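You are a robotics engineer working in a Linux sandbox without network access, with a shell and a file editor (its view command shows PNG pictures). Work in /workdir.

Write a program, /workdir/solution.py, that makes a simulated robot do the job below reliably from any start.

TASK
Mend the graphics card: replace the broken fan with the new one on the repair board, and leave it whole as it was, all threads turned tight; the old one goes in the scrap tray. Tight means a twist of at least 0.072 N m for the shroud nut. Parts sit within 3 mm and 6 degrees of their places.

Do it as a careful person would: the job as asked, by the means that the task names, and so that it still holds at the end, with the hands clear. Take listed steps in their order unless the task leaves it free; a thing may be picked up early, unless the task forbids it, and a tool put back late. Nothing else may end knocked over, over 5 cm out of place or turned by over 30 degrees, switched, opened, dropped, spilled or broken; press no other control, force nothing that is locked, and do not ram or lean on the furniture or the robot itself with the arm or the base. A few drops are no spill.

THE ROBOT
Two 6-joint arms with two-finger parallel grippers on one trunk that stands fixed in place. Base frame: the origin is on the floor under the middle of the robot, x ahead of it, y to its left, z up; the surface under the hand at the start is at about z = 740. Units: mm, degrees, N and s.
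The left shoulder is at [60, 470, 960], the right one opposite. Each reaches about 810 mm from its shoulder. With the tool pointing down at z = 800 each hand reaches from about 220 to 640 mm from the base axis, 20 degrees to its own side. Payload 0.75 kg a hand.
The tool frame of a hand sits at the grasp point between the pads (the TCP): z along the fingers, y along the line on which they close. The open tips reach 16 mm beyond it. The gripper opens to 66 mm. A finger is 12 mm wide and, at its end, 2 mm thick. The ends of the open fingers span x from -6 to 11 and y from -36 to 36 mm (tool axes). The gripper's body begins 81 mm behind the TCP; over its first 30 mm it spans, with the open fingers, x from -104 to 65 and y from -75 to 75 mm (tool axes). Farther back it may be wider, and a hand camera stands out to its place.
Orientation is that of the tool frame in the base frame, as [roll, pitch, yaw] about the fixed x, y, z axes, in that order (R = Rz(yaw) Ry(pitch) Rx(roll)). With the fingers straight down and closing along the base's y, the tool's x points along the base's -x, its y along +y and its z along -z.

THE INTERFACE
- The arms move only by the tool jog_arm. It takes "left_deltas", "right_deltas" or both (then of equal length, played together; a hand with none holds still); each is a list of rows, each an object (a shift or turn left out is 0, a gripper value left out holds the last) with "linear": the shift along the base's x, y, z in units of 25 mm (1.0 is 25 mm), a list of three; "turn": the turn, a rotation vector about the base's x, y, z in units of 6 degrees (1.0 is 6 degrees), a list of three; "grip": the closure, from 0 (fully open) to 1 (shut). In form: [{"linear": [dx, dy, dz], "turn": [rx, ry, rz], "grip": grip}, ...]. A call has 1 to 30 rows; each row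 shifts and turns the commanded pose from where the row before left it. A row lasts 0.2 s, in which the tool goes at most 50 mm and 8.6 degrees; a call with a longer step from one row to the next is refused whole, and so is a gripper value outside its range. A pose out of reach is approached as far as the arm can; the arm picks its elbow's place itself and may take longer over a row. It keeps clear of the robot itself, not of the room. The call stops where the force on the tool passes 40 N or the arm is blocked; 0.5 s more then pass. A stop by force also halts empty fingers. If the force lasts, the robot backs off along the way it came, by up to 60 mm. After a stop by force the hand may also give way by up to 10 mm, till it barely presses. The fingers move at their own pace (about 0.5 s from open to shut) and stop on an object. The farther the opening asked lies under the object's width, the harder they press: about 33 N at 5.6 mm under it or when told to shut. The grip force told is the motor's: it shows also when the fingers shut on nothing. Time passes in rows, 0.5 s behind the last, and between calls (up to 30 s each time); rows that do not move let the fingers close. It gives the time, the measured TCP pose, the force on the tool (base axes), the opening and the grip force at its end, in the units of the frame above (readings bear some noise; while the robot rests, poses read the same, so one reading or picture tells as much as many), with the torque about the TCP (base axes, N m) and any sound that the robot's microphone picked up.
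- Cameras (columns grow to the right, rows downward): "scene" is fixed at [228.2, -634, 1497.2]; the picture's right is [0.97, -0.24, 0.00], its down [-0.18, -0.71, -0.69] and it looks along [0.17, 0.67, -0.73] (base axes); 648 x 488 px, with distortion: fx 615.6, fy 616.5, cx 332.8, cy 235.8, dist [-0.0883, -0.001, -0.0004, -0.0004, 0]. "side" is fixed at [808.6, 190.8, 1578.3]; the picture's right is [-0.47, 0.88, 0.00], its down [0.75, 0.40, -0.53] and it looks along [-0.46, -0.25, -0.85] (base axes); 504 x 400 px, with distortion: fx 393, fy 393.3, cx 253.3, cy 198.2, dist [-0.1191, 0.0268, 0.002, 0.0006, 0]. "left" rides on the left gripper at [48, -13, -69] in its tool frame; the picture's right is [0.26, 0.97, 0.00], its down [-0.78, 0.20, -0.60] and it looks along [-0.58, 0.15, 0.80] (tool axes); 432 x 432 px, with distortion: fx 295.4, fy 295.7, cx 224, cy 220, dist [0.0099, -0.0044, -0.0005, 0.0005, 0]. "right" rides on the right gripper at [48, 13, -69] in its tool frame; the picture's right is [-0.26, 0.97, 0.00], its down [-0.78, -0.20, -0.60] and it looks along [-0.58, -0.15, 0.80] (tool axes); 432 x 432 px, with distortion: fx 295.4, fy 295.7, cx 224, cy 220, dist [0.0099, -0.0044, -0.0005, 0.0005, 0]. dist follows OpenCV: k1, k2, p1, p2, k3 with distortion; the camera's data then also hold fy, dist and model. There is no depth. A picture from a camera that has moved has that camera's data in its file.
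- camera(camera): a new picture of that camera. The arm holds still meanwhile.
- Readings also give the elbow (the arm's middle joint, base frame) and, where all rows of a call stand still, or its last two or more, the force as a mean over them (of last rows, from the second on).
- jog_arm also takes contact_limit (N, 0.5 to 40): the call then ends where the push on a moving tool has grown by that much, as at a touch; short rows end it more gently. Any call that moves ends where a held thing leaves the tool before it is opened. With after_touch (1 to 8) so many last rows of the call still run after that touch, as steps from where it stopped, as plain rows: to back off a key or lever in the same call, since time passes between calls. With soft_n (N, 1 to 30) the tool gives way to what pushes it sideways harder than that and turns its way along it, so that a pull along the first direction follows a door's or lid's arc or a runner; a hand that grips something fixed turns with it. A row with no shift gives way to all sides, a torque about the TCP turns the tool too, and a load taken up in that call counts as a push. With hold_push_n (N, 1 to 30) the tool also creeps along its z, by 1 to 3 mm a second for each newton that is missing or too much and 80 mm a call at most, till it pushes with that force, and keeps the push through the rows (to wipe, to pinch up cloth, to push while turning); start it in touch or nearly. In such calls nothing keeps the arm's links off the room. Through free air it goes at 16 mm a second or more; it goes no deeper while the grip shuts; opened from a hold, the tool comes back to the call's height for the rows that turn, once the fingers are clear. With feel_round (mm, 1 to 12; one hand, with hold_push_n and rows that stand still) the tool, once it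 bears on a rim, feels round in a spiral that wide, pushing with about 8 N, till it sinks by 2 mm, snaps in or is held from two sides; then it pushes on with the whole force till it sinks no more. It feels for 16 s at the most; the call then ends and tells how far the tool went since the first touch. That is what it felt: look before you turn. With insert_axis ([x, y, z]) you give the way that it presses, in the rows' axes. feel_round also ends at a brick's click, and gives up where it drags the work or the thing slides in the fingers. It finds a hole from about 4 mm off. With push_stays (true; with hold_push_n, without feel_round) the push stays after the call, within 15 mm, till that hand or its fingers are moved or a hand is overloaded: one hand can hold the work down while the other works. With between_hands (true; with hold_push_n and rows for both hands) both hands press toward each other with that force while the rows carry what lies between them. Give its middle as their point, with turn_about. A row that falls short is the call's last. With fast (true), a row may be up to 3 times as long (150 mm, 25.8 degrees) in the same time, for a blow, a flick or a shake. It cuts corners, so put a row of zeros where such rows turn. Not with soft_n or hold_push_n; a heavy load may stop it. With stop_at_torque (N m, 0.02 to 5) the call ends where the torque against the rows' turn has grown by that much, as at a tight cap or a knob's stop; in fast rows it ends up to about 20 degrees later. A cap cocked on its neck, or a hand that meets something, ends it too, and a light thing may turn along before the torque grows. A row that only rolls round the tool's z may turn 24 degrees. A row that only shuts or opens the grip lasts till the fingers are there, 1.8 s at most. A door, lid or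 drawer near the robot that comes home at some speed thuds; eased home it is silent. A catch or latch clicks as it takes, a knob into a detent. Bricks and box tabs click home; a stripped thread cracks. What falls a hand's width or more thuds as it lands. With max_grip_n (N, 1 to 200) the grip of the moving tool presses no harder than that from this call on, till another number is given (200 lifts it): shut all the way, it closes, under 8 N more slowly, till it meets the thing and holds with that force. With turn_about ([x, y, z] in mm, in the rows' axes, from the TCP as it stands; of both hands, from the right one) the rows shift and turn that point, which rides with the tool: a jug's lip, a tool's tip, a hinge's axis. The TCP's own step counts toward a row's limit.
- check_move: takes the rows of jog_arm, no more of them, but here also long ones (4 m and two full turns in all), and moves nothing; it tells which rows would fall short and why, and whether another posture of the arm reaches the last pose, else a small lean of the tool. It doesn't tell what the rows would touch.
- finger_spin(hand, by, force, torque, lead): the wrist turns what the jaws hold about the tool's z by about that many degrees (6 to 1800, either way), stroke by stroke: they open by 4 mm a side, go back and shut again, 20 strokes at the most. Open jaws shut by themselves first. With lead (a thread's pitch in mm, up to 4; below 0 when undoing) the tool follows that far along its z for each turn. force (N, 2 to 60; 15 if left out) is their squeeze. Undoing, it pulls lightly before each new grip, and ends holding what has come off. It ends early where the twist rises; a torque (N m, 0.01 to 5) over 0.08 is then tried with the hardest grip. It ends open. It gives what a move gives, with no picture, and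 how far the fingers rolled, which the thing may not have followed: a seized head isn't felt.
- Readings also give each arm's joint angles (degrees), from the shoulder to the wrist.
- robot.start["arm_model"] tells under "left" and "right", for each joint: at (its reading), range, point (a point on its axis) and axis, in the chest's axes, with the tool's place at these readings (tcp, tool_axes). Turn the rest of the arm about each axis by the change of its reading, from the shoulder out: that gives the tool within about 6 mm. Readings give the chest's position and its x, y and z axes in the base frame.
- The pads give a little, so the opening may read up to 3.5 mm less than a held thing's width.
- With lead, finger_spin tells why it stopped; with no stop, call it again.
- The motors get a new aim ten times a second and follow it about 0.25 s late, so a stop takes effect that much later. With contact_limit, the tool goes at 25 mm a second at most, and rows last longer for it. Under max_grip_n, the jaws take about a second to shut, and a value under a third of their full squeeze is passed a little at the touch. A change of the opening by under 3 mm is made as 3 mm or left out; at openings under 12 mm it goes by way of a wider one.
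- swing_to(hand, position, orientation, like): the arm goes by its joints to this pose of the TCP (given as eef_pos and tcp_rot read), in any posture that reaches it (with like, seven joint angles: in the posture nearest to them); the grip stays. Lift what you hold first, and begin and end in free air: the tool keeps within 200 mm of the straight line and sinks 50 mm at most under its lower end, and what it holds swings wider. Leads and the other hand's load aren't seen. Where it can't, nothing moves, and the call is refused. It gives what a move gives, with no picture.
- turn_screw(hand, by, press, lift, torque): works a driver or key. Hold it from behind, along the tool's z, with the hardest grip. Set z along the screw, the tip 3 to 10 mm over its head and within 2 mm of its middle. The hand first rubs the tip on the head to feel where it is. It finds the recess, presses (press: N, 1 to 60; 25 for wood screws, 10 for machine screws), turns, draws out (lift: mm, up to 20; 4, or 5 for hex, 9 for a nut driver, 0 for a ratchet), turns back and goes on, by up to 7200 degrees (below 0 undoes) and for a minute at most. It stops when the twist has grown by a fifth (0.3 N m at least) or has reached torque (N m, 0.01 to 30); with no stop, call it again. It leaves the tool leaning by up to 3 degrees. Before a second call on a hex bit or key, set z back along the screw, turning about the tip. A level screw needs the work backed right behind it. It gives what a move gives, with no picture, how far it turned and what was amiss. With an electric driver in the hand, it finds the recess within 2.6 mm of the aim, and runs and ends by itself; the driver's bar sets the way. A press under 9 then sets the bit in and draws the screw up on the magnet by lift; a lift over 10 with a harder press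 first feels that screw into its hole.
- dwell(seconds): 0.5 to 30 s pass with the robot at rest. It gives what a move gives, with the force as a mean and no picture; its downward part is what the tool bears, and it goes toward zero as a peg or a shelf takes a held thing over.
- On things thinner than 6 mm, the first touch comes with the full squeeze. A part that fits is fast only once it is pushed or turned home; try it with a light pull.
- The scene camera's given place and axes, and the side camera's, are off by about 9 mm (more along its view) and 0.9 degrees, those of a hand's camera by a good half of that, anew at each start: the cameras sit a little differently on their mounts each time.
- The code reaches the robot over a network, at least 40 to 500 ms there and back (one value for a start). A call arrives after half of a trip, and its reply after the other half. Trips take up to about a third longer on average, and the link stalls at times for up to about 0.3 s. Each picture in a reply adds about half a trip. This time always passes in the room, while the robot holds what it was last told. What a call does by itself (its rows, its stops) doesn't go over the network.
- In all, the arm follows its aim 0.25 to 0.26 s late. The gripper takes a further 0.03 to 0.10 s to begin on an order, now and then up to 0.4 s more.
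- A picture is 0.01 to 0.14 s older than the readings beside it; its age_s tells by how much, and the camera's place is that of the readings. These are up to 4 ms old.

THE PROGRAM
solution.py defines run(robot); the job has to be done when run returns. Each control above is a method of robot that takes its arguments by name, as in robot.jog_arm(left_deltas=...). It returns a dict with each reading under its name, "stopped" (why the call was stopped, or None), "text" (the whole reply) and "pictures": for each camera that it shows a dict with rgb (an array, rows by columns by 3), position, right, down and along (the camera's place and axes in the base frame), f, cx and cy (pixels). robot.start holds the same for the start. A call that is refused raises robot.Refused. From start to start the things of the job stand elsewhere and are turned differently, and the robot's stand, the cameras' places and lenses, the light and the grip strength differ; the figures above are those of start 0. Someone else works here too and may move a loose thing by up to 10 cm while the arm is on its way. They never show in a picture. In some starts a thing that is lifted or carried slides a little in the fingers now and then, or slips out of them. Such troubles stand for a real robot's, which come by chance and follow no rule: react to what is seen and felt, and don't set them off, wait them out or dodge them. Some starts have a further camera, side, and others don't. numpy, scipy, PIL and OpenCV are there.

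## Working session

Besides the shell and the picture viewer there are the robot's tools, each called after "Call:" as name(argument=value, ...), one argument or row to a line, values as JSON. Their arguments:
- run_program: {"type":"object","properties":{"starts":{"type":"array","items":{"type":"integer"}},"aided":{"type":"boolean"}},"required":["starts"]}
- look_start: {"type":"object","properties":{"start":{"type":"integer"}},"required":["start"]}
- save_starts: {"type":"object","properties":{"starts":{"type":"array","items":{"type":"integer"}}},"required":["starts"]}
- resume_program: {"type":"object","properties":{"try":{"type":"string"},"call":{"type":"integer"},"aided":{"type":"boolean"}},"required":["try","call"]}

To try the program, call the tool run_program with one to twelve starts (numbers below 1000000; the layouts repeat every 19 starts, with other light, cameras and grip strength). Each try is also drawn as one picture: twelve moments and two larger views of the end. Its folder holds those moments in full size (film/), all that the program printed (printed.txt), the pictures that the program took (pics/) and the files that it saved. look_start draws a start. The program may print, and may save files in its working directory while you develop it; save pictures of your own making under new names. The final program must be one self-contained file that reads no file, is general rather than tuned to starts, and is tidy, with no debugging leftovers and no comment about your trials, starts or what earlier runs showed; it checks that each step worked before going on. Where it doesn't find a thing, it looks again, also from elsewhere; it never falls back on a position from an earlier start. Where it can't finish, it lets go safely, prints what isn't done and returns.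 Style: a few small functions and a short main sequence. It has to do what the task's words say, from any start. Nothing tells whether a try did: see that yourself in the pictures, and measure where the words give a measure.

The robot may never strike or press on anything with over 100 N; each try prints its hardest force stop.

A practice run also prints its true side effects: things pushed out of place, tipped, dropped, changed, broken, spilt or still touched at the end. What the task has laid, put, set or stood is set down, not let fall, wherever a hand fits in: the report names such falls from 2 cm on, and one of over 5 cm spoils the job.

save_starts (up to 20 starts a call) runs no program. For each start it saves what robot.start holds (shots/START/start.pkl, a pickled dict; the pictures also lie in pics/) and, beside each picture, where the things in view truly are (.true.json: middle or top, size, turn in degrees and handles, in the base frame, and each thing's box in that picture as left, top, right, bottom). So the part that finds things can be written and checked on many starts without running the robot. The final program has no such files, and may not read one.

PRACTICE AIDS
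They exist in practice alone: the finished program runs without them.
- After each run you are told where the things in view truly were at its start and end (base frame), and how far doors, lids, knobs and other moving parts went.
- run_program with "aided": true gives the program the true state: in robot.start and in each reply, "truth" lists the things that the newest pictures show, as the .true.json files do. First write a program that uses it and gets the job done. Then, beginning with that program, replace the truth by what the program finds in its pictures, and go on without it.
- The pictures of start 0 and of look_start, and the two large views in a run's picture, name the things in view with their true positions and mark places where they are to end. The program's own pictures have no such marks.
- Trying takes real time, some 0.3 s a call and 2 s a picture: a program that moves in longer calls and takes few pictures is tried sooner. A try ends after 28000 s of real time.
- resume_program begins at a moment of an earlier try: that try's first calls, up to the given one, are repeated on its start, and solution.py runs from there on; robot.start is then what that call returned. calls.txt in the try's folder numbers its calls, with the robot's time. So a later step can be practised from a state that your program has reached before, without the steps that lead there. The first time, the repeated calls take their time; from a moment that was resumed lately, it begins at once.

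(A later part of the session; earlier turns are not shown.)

View /workdir/m0.png

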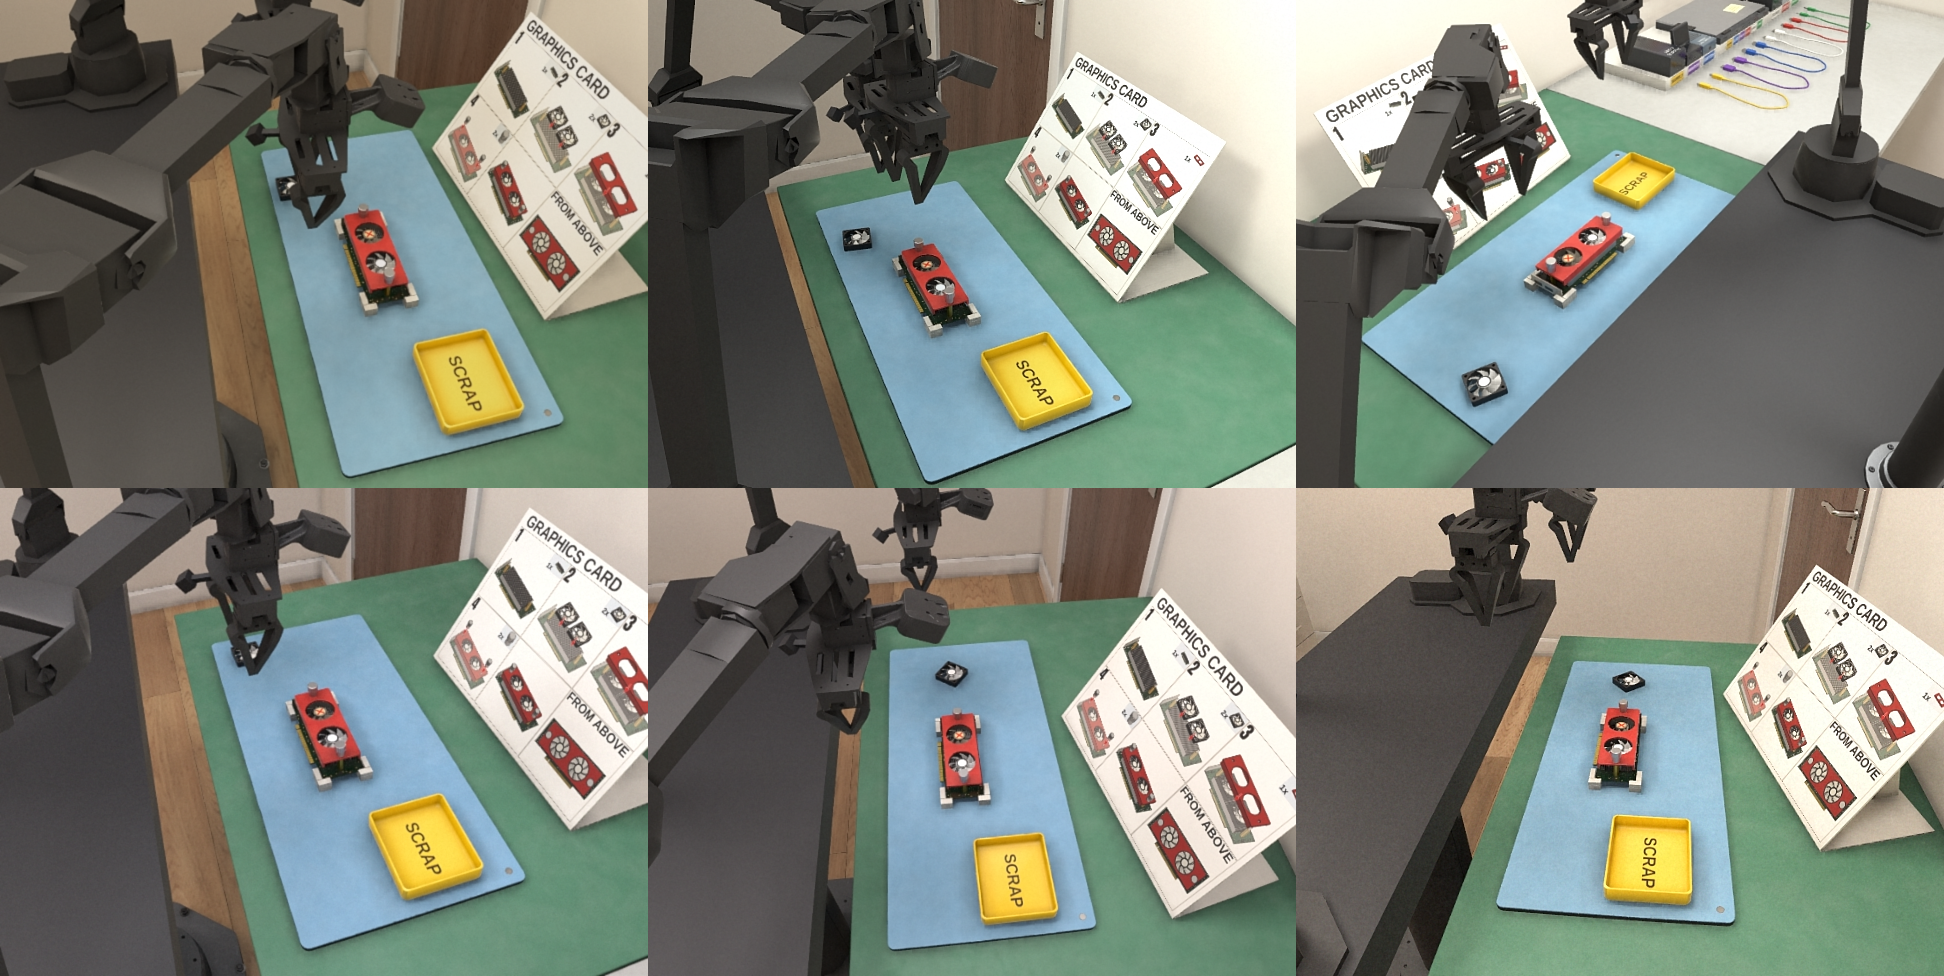

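View /workdir/m6.png

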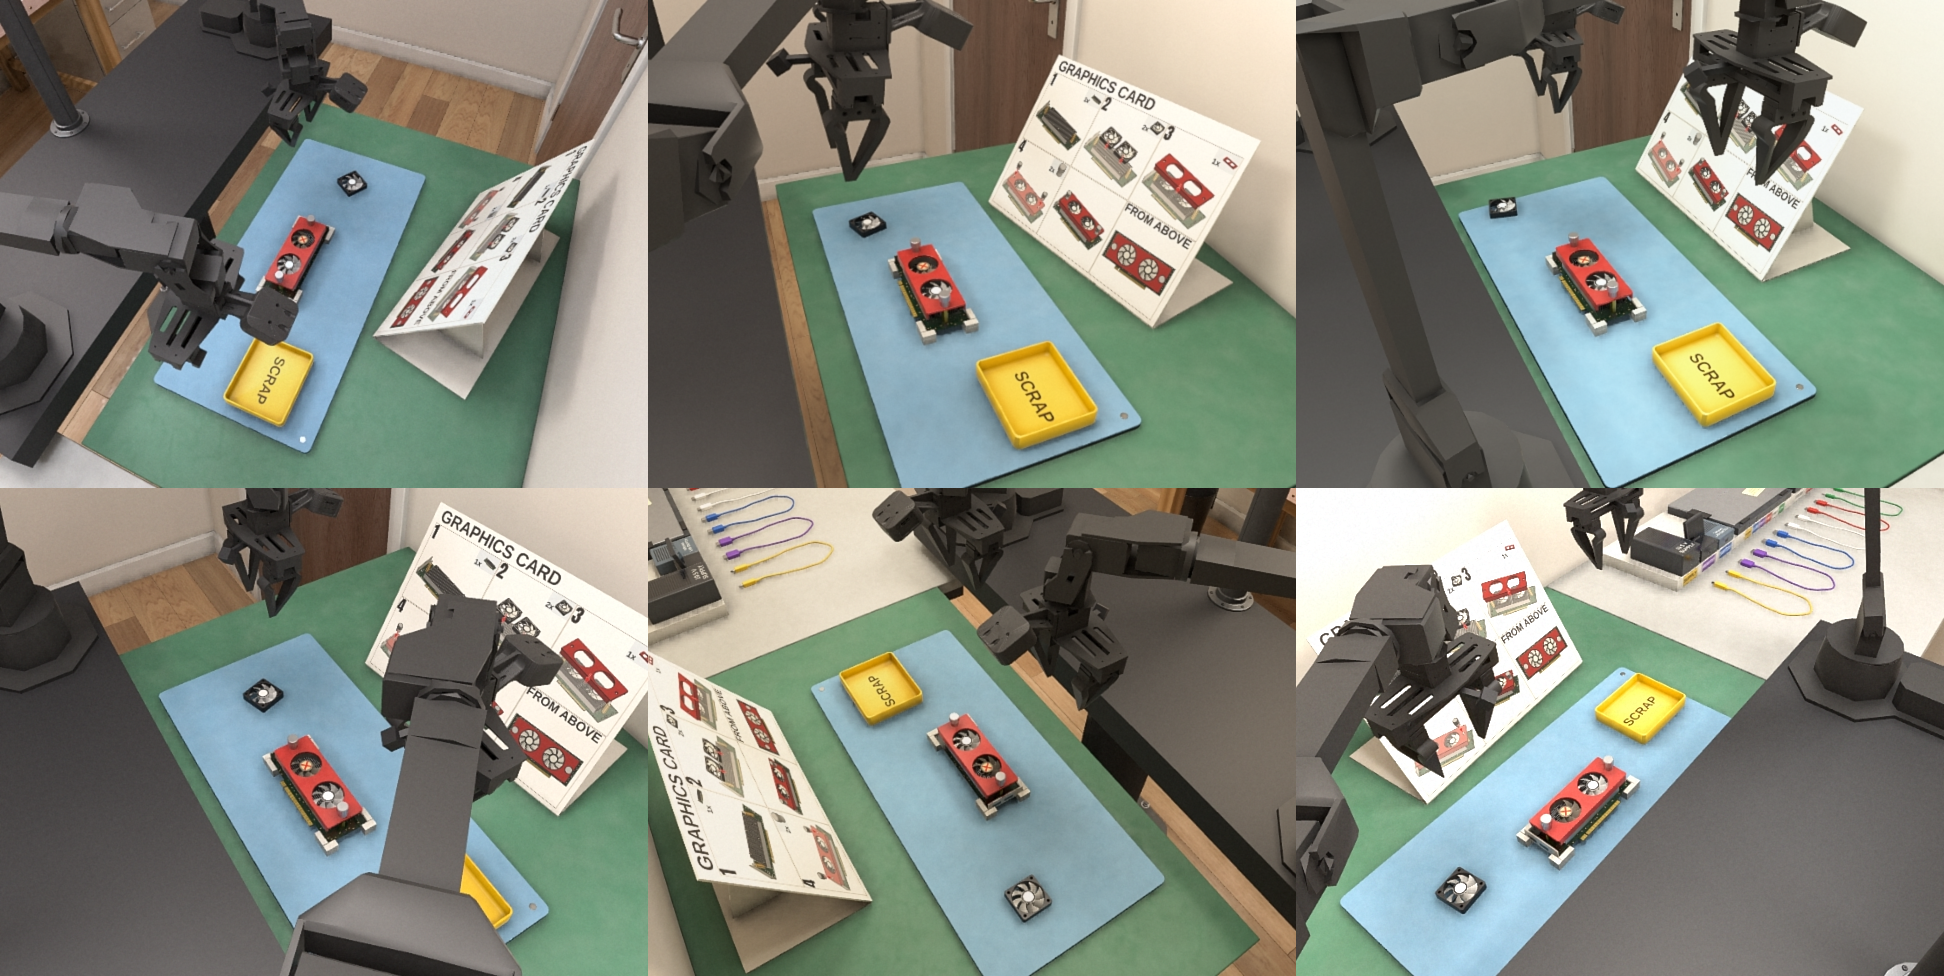

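View /workdir/m12.png

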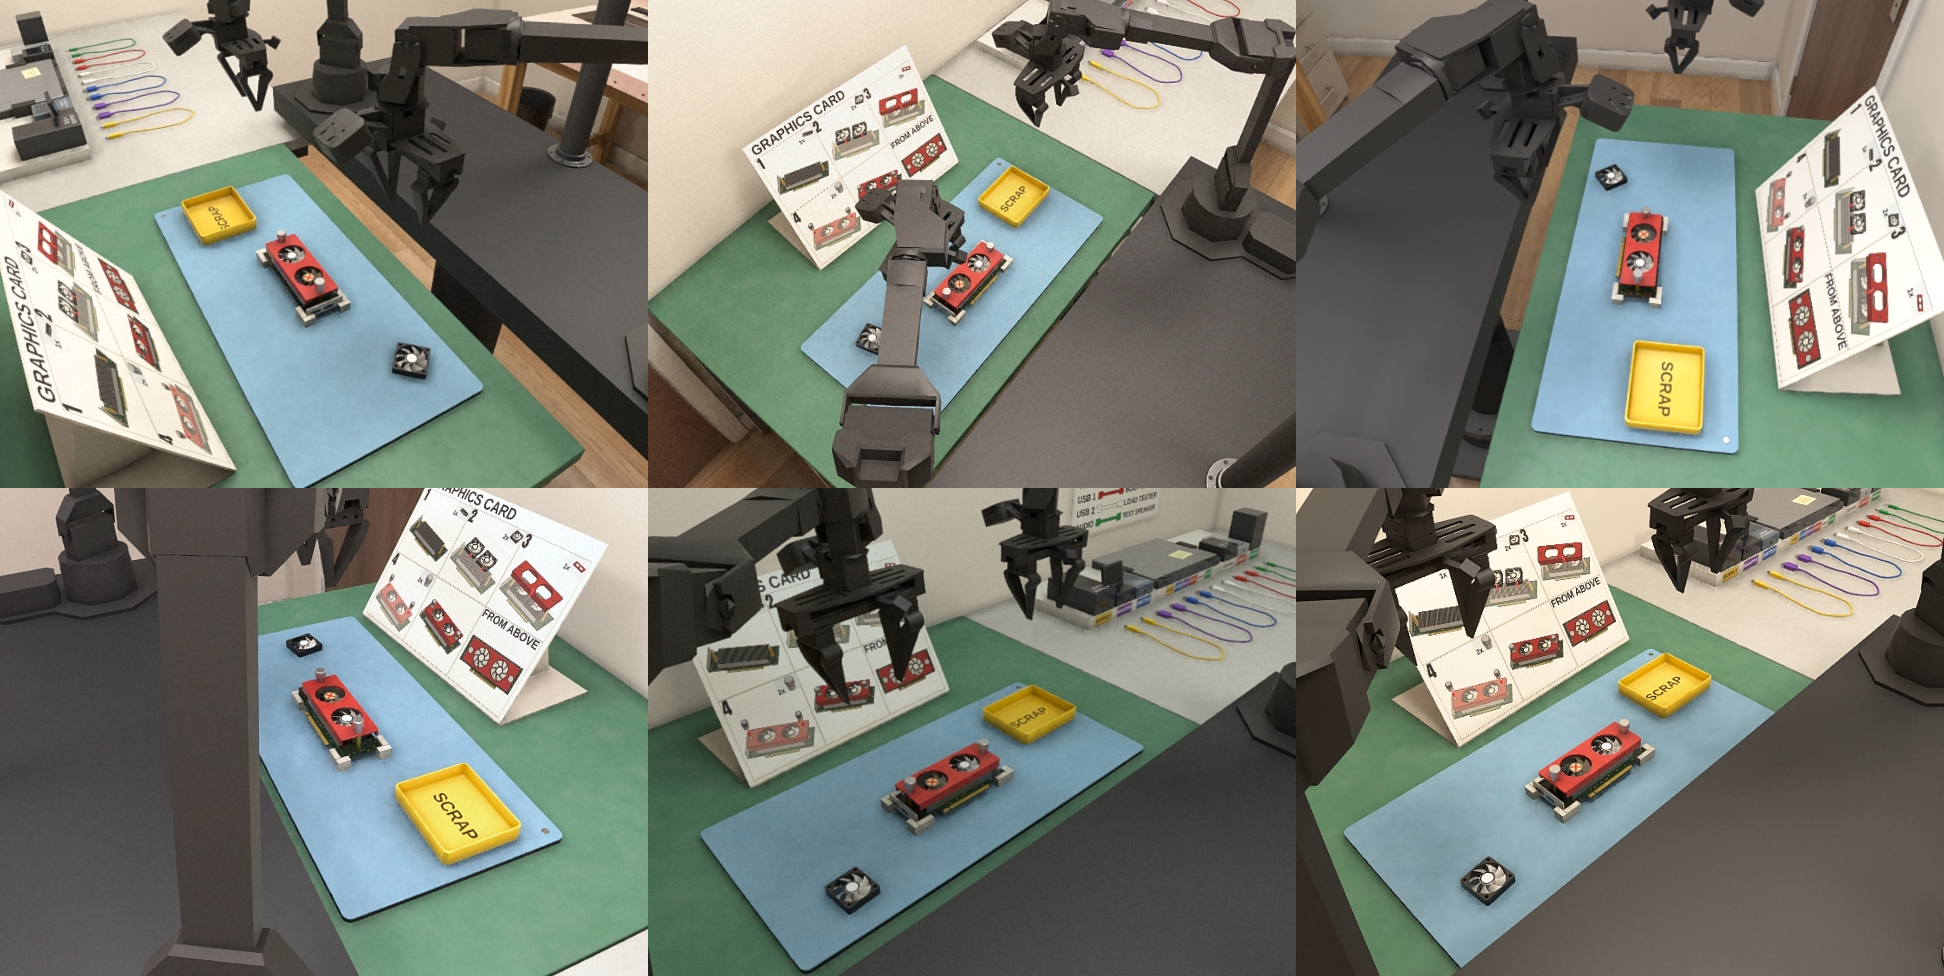

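```bash
mkdir -p /workdir/dev; cd /workdir; cat > dev/base.py <<'EOF'
import numpy as np, pickle, time
from scipy.spatial.transform import Rotation as Rot
DOWN = np.diag([-1.,1.,-1.])
def Rz(d): return Rot.from_euler('z',d,degrees=True).as_matrix()
def Ry(d): return Rot.from_euler('y',d,degrees=True).as_matrix()
def Rx(d): return Rot.from_euler('x',d,degrees=True).as_matrix()
class B:
    def __init__(s,robot):
        s.r=robot; s.last=robot.start; s.log=[]; s.truth=robot.start.get('truth')
    def pose(s,h):
        return np.array(s.last[h+'_eef_pos'],float), Rot.from_euler('xyz',s.last[h+'_tcp_rot'],degrees=True).as_matrix()
    def call(s,name,verbose=False,**k):
        r=getattr(s.r,name)(**k)
        if 'left_eef_pos' in r: s.last=r
        if verbose: print(name,r['text'])
        s.log.append((name,k,r))
        return r
    def rows(s,dp,rv,step=30,grip=None,tail=0):
        n=int(max(1,np.ceil(np.linalg.norm(dp)/step),np.ceil(np.linalg.norm(rv)/7)))
        rows=[dict(linear=list(map(float,np.array(dp)/n/25)),turn=list(map(float,np.array(rv)/n/6))) for i in range(n)]
        if grip is not None: rows[0]['grip']=grip
        return rows+[{} for i in range(tail)]
    def go(s,h,p,R=None,step=30,grip=None,tail=0,**k):
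        p0,R0=s.pose(h)
        if R is None: R=R0
        rv=Rot.from_matrix(R@R0.T).as_rotvec(degrees=True)
        r=s.call('jog_arm',**{h+'_deltas':s.rows(np.array(p)-p0,rv,step,grip,tail)},**k)
        p1,R1=s.pose(h)
        print('go',h,np.round(p,1),'err',np.round(p1-p,1),np.round(Rot.from_matrix(R1@R.T).as_rotvec(degrees=True),1),'F',r[h+'_ft_force'],r['stopped'],list(r['pictures']),r['time'])
        return r
    def cam(s,c): return s.call('camera',camera=c)
    def save(s): pickle.dump(s.log,open('log.pkl','wb'))
EOF
cat dev/base.py > solution.py; cat >> solution.py <<'EOF'
def run(robot):
    b=B(robot)
    print(b.truth)
    C=np.array([393,22,789.])
    b.go('right',[300,-300,1000],DOWN)
    print(b.last['text'])
    r=b.go('left',C+[0,100,120],DOWN)
    r=b.cam('left'); print(r.keys(), r['text'])
    b.go('left',C+[0,30,70],DOWN); b.cam('left')
    b.go('left',C+[0,30,70],DOWN)
    b.go('left',C+[0,30,70],DOWN)
    b.go('left',C+[0,69,50],DOWN); b.cam('left')
    b.go('left',C+[0,69,50],DOWN,grip=0.75); b.cam('left')
    b.go('left',C+[0,69,50],DOWN,grip=1); b.cam('left')
    b.go('left',C+[0,69,50],Rz(-90)@DOWN,grip=0); b.cam('left')
    b.go('left',C+[0,0,50],Rz(-90)@DOWN); b.cam('left')
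    b.go('left',C+[0,-69,50],Rz(-90)@DOWN); b.cam('left')
    b.go('left',C+[0,-69,70],Rz(0)@DOWN); b.cam('left')
    b.go('left',C+[0,69,70],Rz(90)@DOWN); b.cam('left')
    b.go('left',C+[0,231,20],Rz(0)@DOWN); b.cam('left')
    b.go('left',C+[100,0,200],Ry(-50)@DOWN); b.cam('left')
    b.cam('scene'); b.cam('side')
    b.save()
EOF
```

```text
(no output)
```

Call:
run_program(
  starts=[5],
  aided=true,
)

```text
start 5: the program ran to its end; ended at 36 s after 29 calls; force stops 0; side effects: none; picture: runs/002_start5/film.png
truly, at the start (base frame, mm): fan shroud middle [393.0, 22.0, 783.0], turned -90.0 degrees; fan middle [391.0, 253.0, 754.0], turned 130.0 degrees; fan middle [393.0, -9.0, 780.0], turned -90.0 degrees; shroud nut middle [393.0, 91.0, 799.0], turned -90.0 degrees; shroud nut middle [393.0, -47.0, 799.0], turned -90.0 degrees; broken fan middle [393.0, 53.0, 780.0], turned -90.0 degrees; scrap tray top [453.0, -213.0, 752.0], turned -90.0 degrees; graphics card middle [389.0, 23.0, 777.0], turned -90.0 degrees; repair board middle [413.0, 22.0, 752.0], turned -90.0 degrees; scrap tray middle [453.0, -213.0, 760.0], turned -90.0 degrees
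truly, at the end (base frame, mm): fan shroud middle [393.0, 22.0, 783.0], turned -90.0 degrees; fan middle [391.0, 253.0, 754.0], turned 130.0 degrees; fan middle [393.0, -9.0, 780.0], turned -90.0 degrees; shroud nut middle [393.0, 91.0, 799.0], turned -90.0 degrees; shroud nut middle [393.0, -47.0, 799.0], turned -90.0 degrees; broken fan middle [393.0, 53.0, 780.0], turned -90.0 degrees; scrap tray top [453.0, -213.0, 752.0], turned -90.0 degrees; graphics card middle [389.0, 23.0, 777.0], turned -90.0 degrees; repair board middle [413.0, 22.0, 752.0], turned -90.0 degrees; graphics card leaflet middle [731.0, 58.0, 873.0], turned -75.0 degrees; scrap tray middle [453.0, -213.0, 760.0], turned -90.0 degrees
r board', 'centre': [413.0, 22.0, 752.0], 'size': [640.0, 300.0, 24.0], 'yaw': -90.0, 'tilt': 0, 'foot_top_z': [740.0, 764.0]}, {'name': 'scrap tray', 'centre': [453.0, -213.0, 760.0], 'size': [130.0, 110.0, 25.0], 'yaw': -90.0, 'tilt': 0, 'foot_top_z': [748.0, 773.0]}]
go right [ 300 -300 1000] err [0.  0.5 1.1] [-0.3  0.5  0. ] F [5.6, 3.6, 1.5] None [] 2.2
time: 2.2
left_eef_pos: [308.4, 173.7, 1056.9]
left_tcp_rot: [179.3, -0.5, 179.9]
left_ft_force: [2.3, -2.7, 3.4]
left_wrist_torque: [0.16, 0.04, 0.01]
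left_width: 66.0
left_grasp_force: 0.2
left_joint angles: [50.1, 5.9, 0.0, 83.3, 0.0, 91.7, 49.9]
left_elbow: [117.9, 401.1, 1251.8]
right_eef_pos: [300.0, -299.5, 1001.1]
right_tcp_rot: [-179.7, -0.5, -180.0]
right_ft_force: [5.6, 3.6, 1.5]
right_wrist_torque: [-0.17, 0.09, 0.01]
right_width: 66.0
right_grasp_force: 0.0
right_joint angles: [35.4, -10.5, 0.0, 113.0, 0.1, 78.1, 35.3]
right_elbow: [63.0, -467.9, 1266.0]
right joints allow a turn about the tool's z of: [140.0, -210.0]
chest position: [0.0, -0.0, 959.8]
chest axes: [[1.0, 0.0, 0.0], [0.0, 1.0, 0.0], [0.0, 0.0, 1.0]]
go left [393. 122. 909.] err [-5.5  4.6  0.3] [ 0.1  0.3 -0.1] F [-6.8, 5.7, -0.3] None [] 4.1
dict_keys(['stopped', 'text', 'taken', 'truth', 'pictures']) taken
go left [393.  52. 859.] err [ 3.2 -0.2 -0.8] [-0.2 -0.1 -0. ] F [-7.1, 8.9, 0.0] None [] 6.0
go left [393.  52. 859.] err [ 2.5 -1.2 -0.5] [-0.2 -0.2  0.1] F [-2.1, 3.6, 1.3] None [] 7.2
go left [393.  52. 859.] err [-0.3  0.4 -3.4] [0.3 0.2 0.1] F [3.2, -4.8, 0.1] None [] 8.2
go left [393.  91. 839.] err [-1.6  0.5 -8.5] [1.1 0.9 0.3] F [8.8, -9.9, -3.1] None [] 9.3
go left [393.  91. 839.] err [-0.6 -0.4 -0.1] [-0.1 -0.2 -0.4] F [8.1, -9.2, -2.8] None [] 11.1
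go left [393.  91. 839.] err [-1.9  1.   0.2] [ 0.1 -0.  -0.2] F [-0.9, 0.5, -4.4] None [] 12.4
go left [393.  91. 839.] err [ 0.5 -2.5 12.7] [-0.9  2.4  0.4] F [-6.8, 6.4, 1.3] None [] 17.1
go left [393.  22. 839.] err [-0.8  1.2 -1.8] [ 0.3  0.3 -0.4] F [-7.8, 10.0, 0.5] None [] 18.7
go left [393. -47. 839.] err [ 0.9 18.  -0.6] [-0.  -0.  -0.2] F [-2.4, 2.8, 1.8] None [] 20.3
go left [393. -47. 859.] err [  1.2  17.4 -19.2] [  0.   -0.2 -83. ] F [-1.5, 1.1, 1.6] None [] 21.8
go left [393.  91. 859.] err [-1.4 -0.6 -8.9] [ 2.6  2.1 -0.5] F [7.9, -9.7, -1.8] None [] 27.9
go left [393. 253. 809.] err [-0.2 -0.5  6.2] [-0.3  3.2  0.4] F [7.0, -4.8, -3.2] None [] 31.5
go left [493.  22. 989.] err [ 1.8 -0.4  1.8] [-0.2 -0.5 -0.9] F [-5.1, 9.9, -0.5] None [] 34.9
```

```bash
cd /workdir; ls -R runs | head -80; cat runs/002_start5/calls.txt; cat > dev/mont.py <<'EOF'
import sys,glob
from PIL import Image, ImageDraw
def mont(files,out,cols=3,scale=1.5):
    ims=[Image.open(f).convert('RGB') for f in files]
    w=int(max(i.size[0] for i in ims)*scale);h=int(max(i.size[1] for i in ims)*scale)
    W=Image.new('RGB',(w*cols,h*((len(ims)+cols-1)//cols)))
    for i,(im,f) in enumerate(zip(ims,files)):
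        im=im.resize((int(im.size[0]*scale),int(im.size[1]*scale)),Image.BICUBIC)
        ImageDraw.Draw(im).text((3,3),f.split('/')[-1],fill=(255,0,255))
        W.paste(im,((i%cols)*w,(i//cols)*h))
    W.save(out)
if __name__=='__main__':
    mont(sys.argv[4:],sys.argv[1],int(sys.argv[2]),float(sys.argv[3]))
EOF
python3 dev/mont.py a.png 3 1.5 $(ls runs/002_start5/pics/*left.png | sed -n 2,7p); python3 dev/mont.py b.png 3 1.5 $(ls runs/002_start5/pics/*left.png | sed -n 8,13p)
```

```text
runs:
002_start5

runs/002_start5:
calls.txt
film
film.png
log.pkl
pics
printed.txt
solution.py

runs/002_start5/film:
00_0s.png
01_6s.png
02_6s.png
03_11s.png
04_17s.png
05_17s.png
06_28s.png
07_28s.png
08_35s.png
09_35s.png
10_35s.png
11_36s.png

runs/002_start5/pics:
000_left.json
000_left.png
000_right.json
000_right.png
000_scene.json
000_scene.png
000_side.json
000_side.png
003_left.json
003_left.png
006_left.json
006_left.png
010_left.json
010_left.png
013_left.json
013_left.png
015_left.json
015_left.png
018_left.json
018_left.png
020_left.json
020_left.png
022_left.json
022_left.png
024_left.json
024_left.png
027_left.json
027_left.png
029_left.json
029_left.png
032_left.json
032_left.png
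033_scene.json
033_scene.png
034_side.json
034_side.png
1 2.2 s jog_arm
2 4.1 s jog_arm
3 4.3 s camera
4 6.0 s jog_arm
5 6.2 s camera
6 7.2 s jog_arm
7 8.2 s jog_arm
8 9.3 s jog_arm
9 9.5 s camera
10 11.1 s jog_arm
11 11.3 s camera
12 12.4 s jog_arm
13 12.7 s camera
14 17.1 s jog_arm
15 17.3 s camera
16 18.7 s jog_arm
17 18.9 s camera
18 20.3 s jog_arm
19 20.5 s camera
20 21.8 s jog_arm
21 22.0 s camera
22 27.9 s jog_arm
23 28.1 s camera
24 31.5 s jog_arm
25 31.8 s camera
26 34.9 s jog_arm
27 35.1 s camera
28 35.5 s camera
29 35.8 s camera
```

View /workdir/a.png

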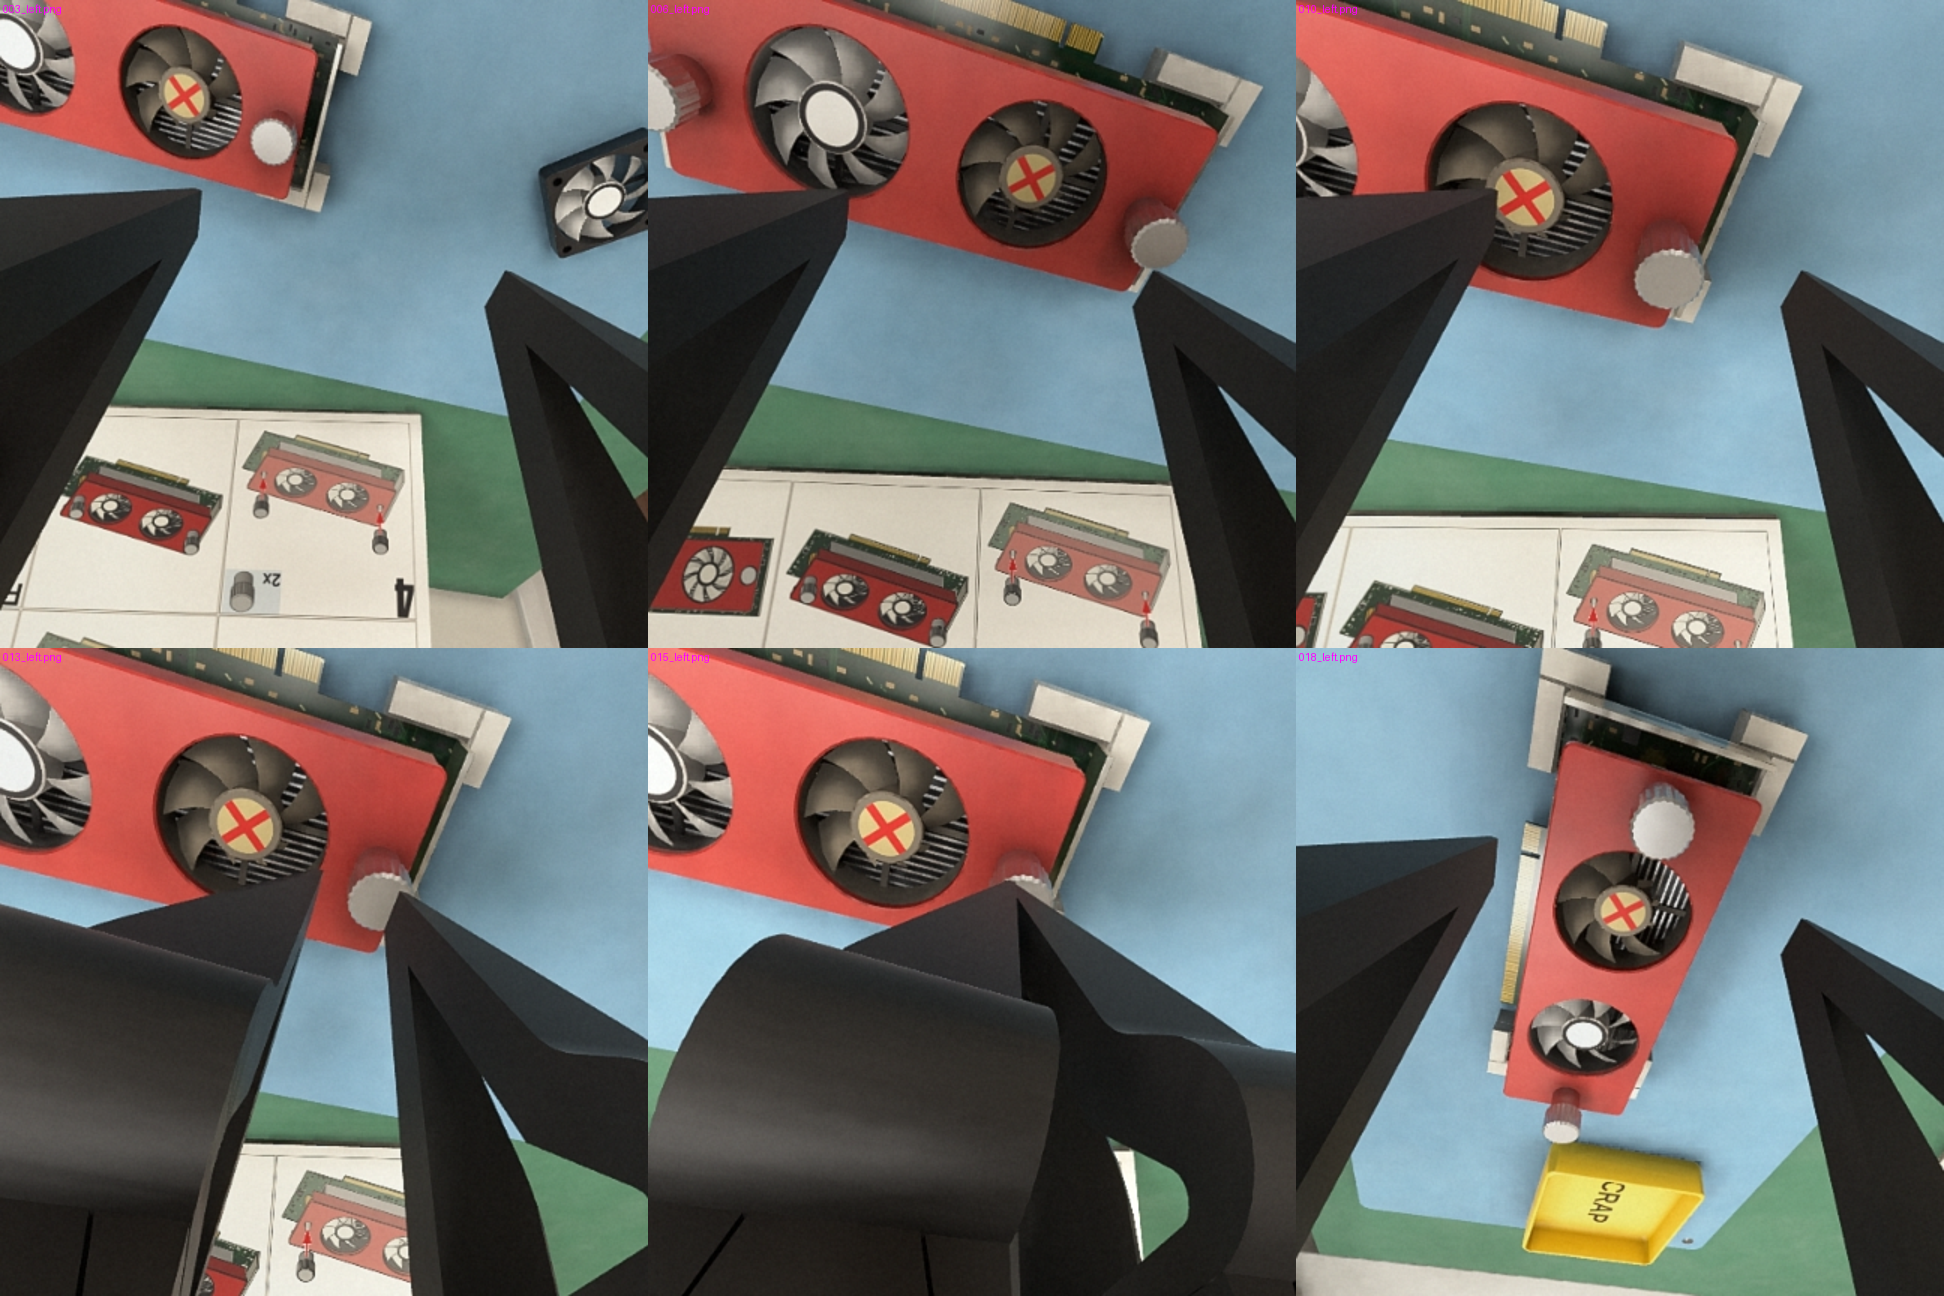

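View /workdir/b.png

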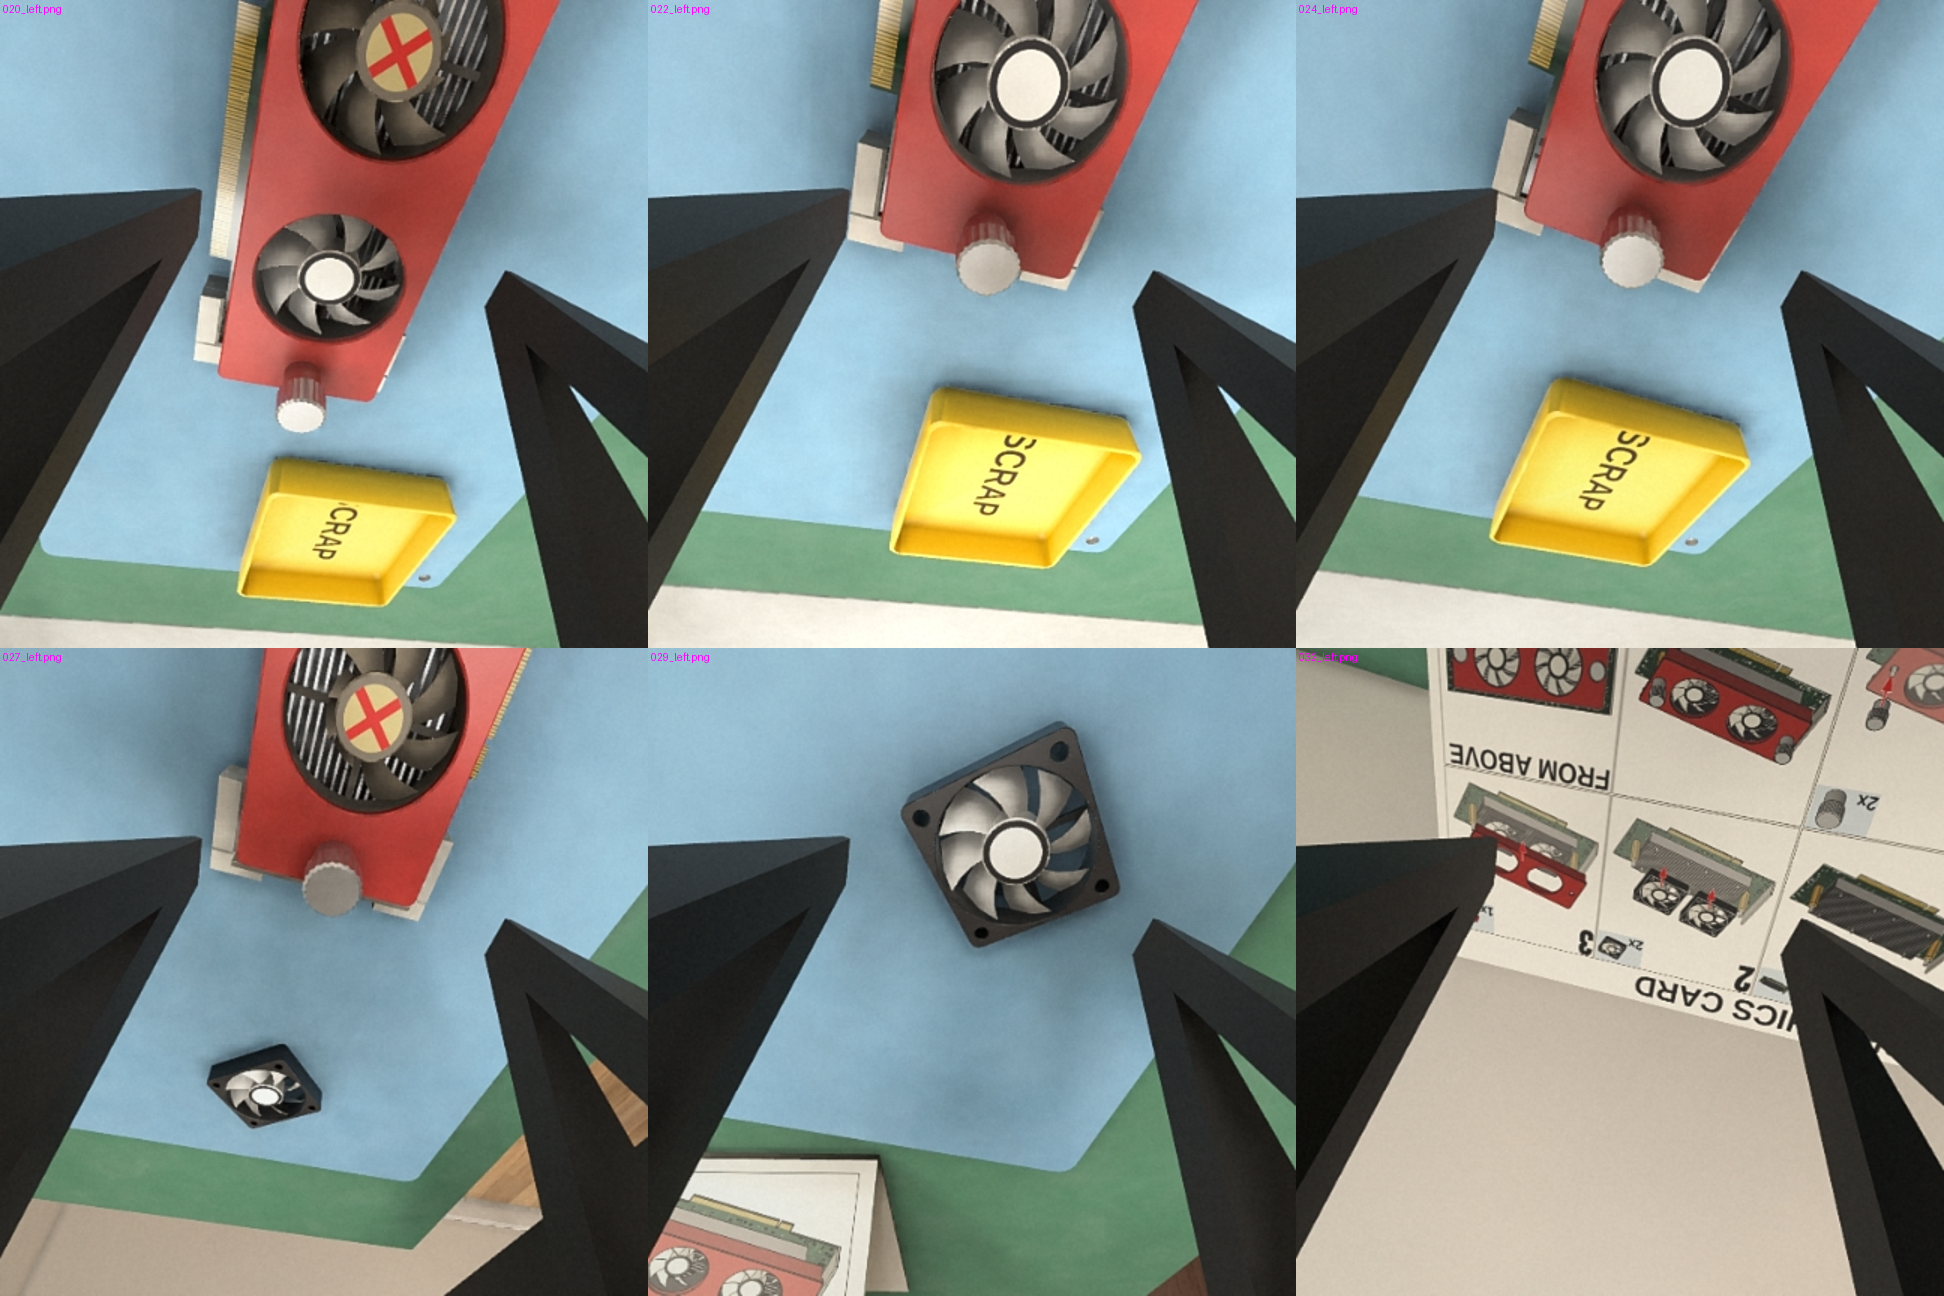

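```bash
cd /workdir; cat dev/base.py > solution.py; cat >> solution.py <<'EOF'
def run(robot):
    b=B(robot)
    C=np.array([393,22,789.])
    b.go('right',[300,-300,1000],DOWN)
    b.go('left',C+[0,69,70],DOWN)
    def j(rows,tag,**k):
        p0,R0=b.pose('left')
        r=b.call('jog_arm',left_deltas=rows,**k)
        p1,R1=b.pose('left')
        print(tag,'d',np.round(p1-p0,1),np.round(Rot.from_matrix(R1@R0.T).as_rotvec(degrees=True),1),'p',p1,'F',r['left_ft_force'],r['left_wrist_torque'],r['left_joint angles'],r['time'])
    for i in range(3): j([{}],'zero')
    j([{}]*10,'zero10')
    for i in range(8): j([dict(linear=[1/25,0,0])],'x+1')
    for i in range(8): j([dict(linear=[-1/25,0,0])],'x-1')
    for i in range(6): j([dict(linear=[0,0,-1/25])],'z-1')
    for i in range(6): j([dict(linear=[0,0,1/25])],'z+1')
    for i in range(3): j([dict(linear=[0,0,-5/25])],'z-5')
    for i in range(3): j([dict(linear=[0,0,5/25])],'z+5')
    for i in range(3): j([dict(linear=[0,5/25,0]),{},{},{},{},{}],'y+5 t')
    for i in range(3): j([dict(linear=[0,-5/25,0]),{},{},{},{},{}],'y-5 t')
    for i in range(3): j([dict(turn=[1/6,0,0])],'rx+1')
    for i in range(3): j([dict(turn=[0,0,1/6])],'rz+1')
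    r=b.call('dwell',seconds=5); print(r['text'])
    r=b.call('check_move',left_deltas=[dict(linear=[0,-6,0])]); print(r)
    b.save()
EOF
```

```text
(no output)
```

Call:
run_program(
  starts=[5],
)

```text
start 5: the program ran to its end; ended at 65 s after 54 calls; force stops 0; side effects: none; picture: runs/003_start5/film.png
truly, at the start (base frame, mm): fan shroud middle [393.0, 22.0, 783.0], turned -90.0 degrees; fan middle [391.0, 253.0, 754.0], turned 130.0 degrees; fan middle [393.0, -9.0, 780.0], turned -90.0 degrees; shroud nut middle [393.0, 91.0, 799.0], turned -90.0 degrees; shroud nut middle [393.0, -47.0, 799.0], turned -90.0 degrees; broken fan middle [393.0, 53.0, 780.0], turned -90.0 degrees; scrap tray top [453.0, -213.0, 752.0], turned -90.0 degrees; graphics card middle [389.0, 23.0, 777.0], turned -90.0 degrees; repair board middle [413.0, 22.0, 752.0], turned -90.0 degrees; scrap tray middle [453.0, -213.0, 760.0], turned -90.0 degrees
truly, at the end (base frame, mm): fan shroud middle [393.0, 22.0, 783.0], turned -90.0 degrees; fan middle [391.0, 253.0, 754.0], turned 130.0 degrees; fan middle [393.0, -9.0, 780.0], turned -90.0 degrees; shroud nut middle [393.0, 91.0, 799.0], turned -90.0 degrees; shroud nut middle [393.0, -47.0, 799.0], turned -90.0 degrees; broken fan middle [393.0, 53.0, 780.0], turned -90.0 degrees; scrap tray top [453.0, -213.0, 752.0], turned -90.0 degrees; graphics card middle [389.0, 23.0, 777.0], turned -90.0 degrees; repair board middle [413.0, 22.0, 752.0], turned -90.0 degrees; scrap tray middle [453.0, -213.0, 760.0], turned -90.0 degrees; graphics card leaflet middle [731.0, 58.0, 873.0], turned -75.0 degrees
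, 34.9, 0.0, 79.2, 0.0, 66.9, 47.7] 49.8
y-5 t d [ 1.5 -6.3  6.8] [-0.6 -0.6  0. ] p [391.8 100.9 856.5] F [-5.3, 6.2, -1.1] [-0.17, -0.2, -0.02] [48.0, 34.9, 0.0, 77.8, 0.0, 67.6, 48.1] 51.7
y-5 t d [ 0.1 -5.8  3.3] [-0.3 -0.2  0. ] p [391.9  95.1 859.8] F [-6.6, 7.4, 0.3] [-0.18, -0.19, -0.03] [48.5, 35.2, 0.0, 76.6, 0.0, 68.1, 48.5] 53.7
rx+1 d [-1.   0.  -0.6] [0.6 0.2 0.1] p [390.9  95.1 859.2] F [-5.6, 8.8, 0.7] [-0.23, -0.11, 0.01] [48.7, 35.6, 0.0, 76.0, -0.3, 68.9, 48.9] 54.6
rx+1 d [-0.2 -0.4  0.5] [ 1.2 -0.2 -0. ] p [390.7  94.7 859.7] F [-6.5, 6.9, 0.1] [-0.24, -0.17, 0.03] [49.1, 36.1, 0.0, 75.0, -1.2, 70.2, 49.6] 55.6
rx+1 d [ 0.7  0.6 -0.4] [ 0.9  0.2 -0. ] p [391.4  95.3 859.3] F [-6.7, 7.9, 1.2] [-0.24, -0.08, 0.04] [49.1, 36.6, 0.0, 74.1, -1.7, 71.3, 49.9] 56.5
rz+1 d [-0.7 -0.3  0. ] [ 0.5 -0.1  0.4] p [390.7  95.  859.3] F [-5.3, 7.6, -0.2] [-0.17, -0.12, -0.03] [49.4, 36.8, 0.0, 73.8, -2.1, 71.8, 50.6] 57.5
rz+1 d [ 0.  -0.7  0.2] [-0.2  0.1  0.9] p [390.7  94.3 859.5] F [-5.9, 7.9, 0.9] [-0.06, -0.11, -0.06] [49.4, 36.9, 0.0, 73.7, -1.9, 71.8, 51.4] 58.4
rz+1 d [-0.6 -0.1 -0.8] [-0.  -0.   1.2] p [390.1  94.2 858.7] F [-6.8, 7.5, 1.1] [0.05, -0.05, -0.05] [49.4, 37.0, 0.0, 73.7, -1.7, 71.8, 52.6] 59.3
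time: 65.1
left_eef_pos: [390.1, 94.2, 858.7]
left_tcp_rot: [177.1, -0.1, -177.3]
left_ft_force: [-5.8, 7.2, 0.0]
left_mean force: [-6.29, 7.21, 0.64]
left_wrist_torque: [0.09, -0.03, -0.05]
left_width: 66.0
left_grasp_force: 0.1
left_joint angles: [49.4, 37.0, 0.0, 73.7, -1.7, 71.8, 52.6]
left_elbow: [208.0, 297.0, 1163.8]
right_eef_pos: [299.2, -299.4, 1000.5]
right_tcp_rot: [-179.9, -0.6, -180.0]
right_ft_force: [5.3, 4.2, 1.8]
right_mean force: [5.35, 4.29, 1.51]
right_wrist_torque: [-0.16, 0.1, -0.01]
right_width: 66.0
right_grasp_force: 0.1
right_joint angles: [35.4, -10.6, 0.0, 113.2, 0.3, 78.0, 35.2]
right_elbow: [63.0, -467.9, 1266.0]
chest position: [0.0, -0.0, 959.8]
chest axes: [[1.0, 0.0, 0.0], [0.0, 1.0, 0.0], [0.0, 0.0, 1.0]]
{'stopped': None, 'text': 'left hand would fall short: row 1 (row 1: the arm is stretched; short by 39.0 mm and 0.0 degrees; no clear posture reaches the last pose from here; it does with the tool turned by [-30.0, -2.0, 0.0] degrees about the base axes)', 'left hand would fall short': 'row 1 (row 1: the arm is stretched; short by 39.0 mm and 0.0 degrees; no clear posture reaches the last pose from here; it does with the tool turned by [-30.0, -2.0, 0.0] degrees about the base axes)', 'pictures': {}}
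```

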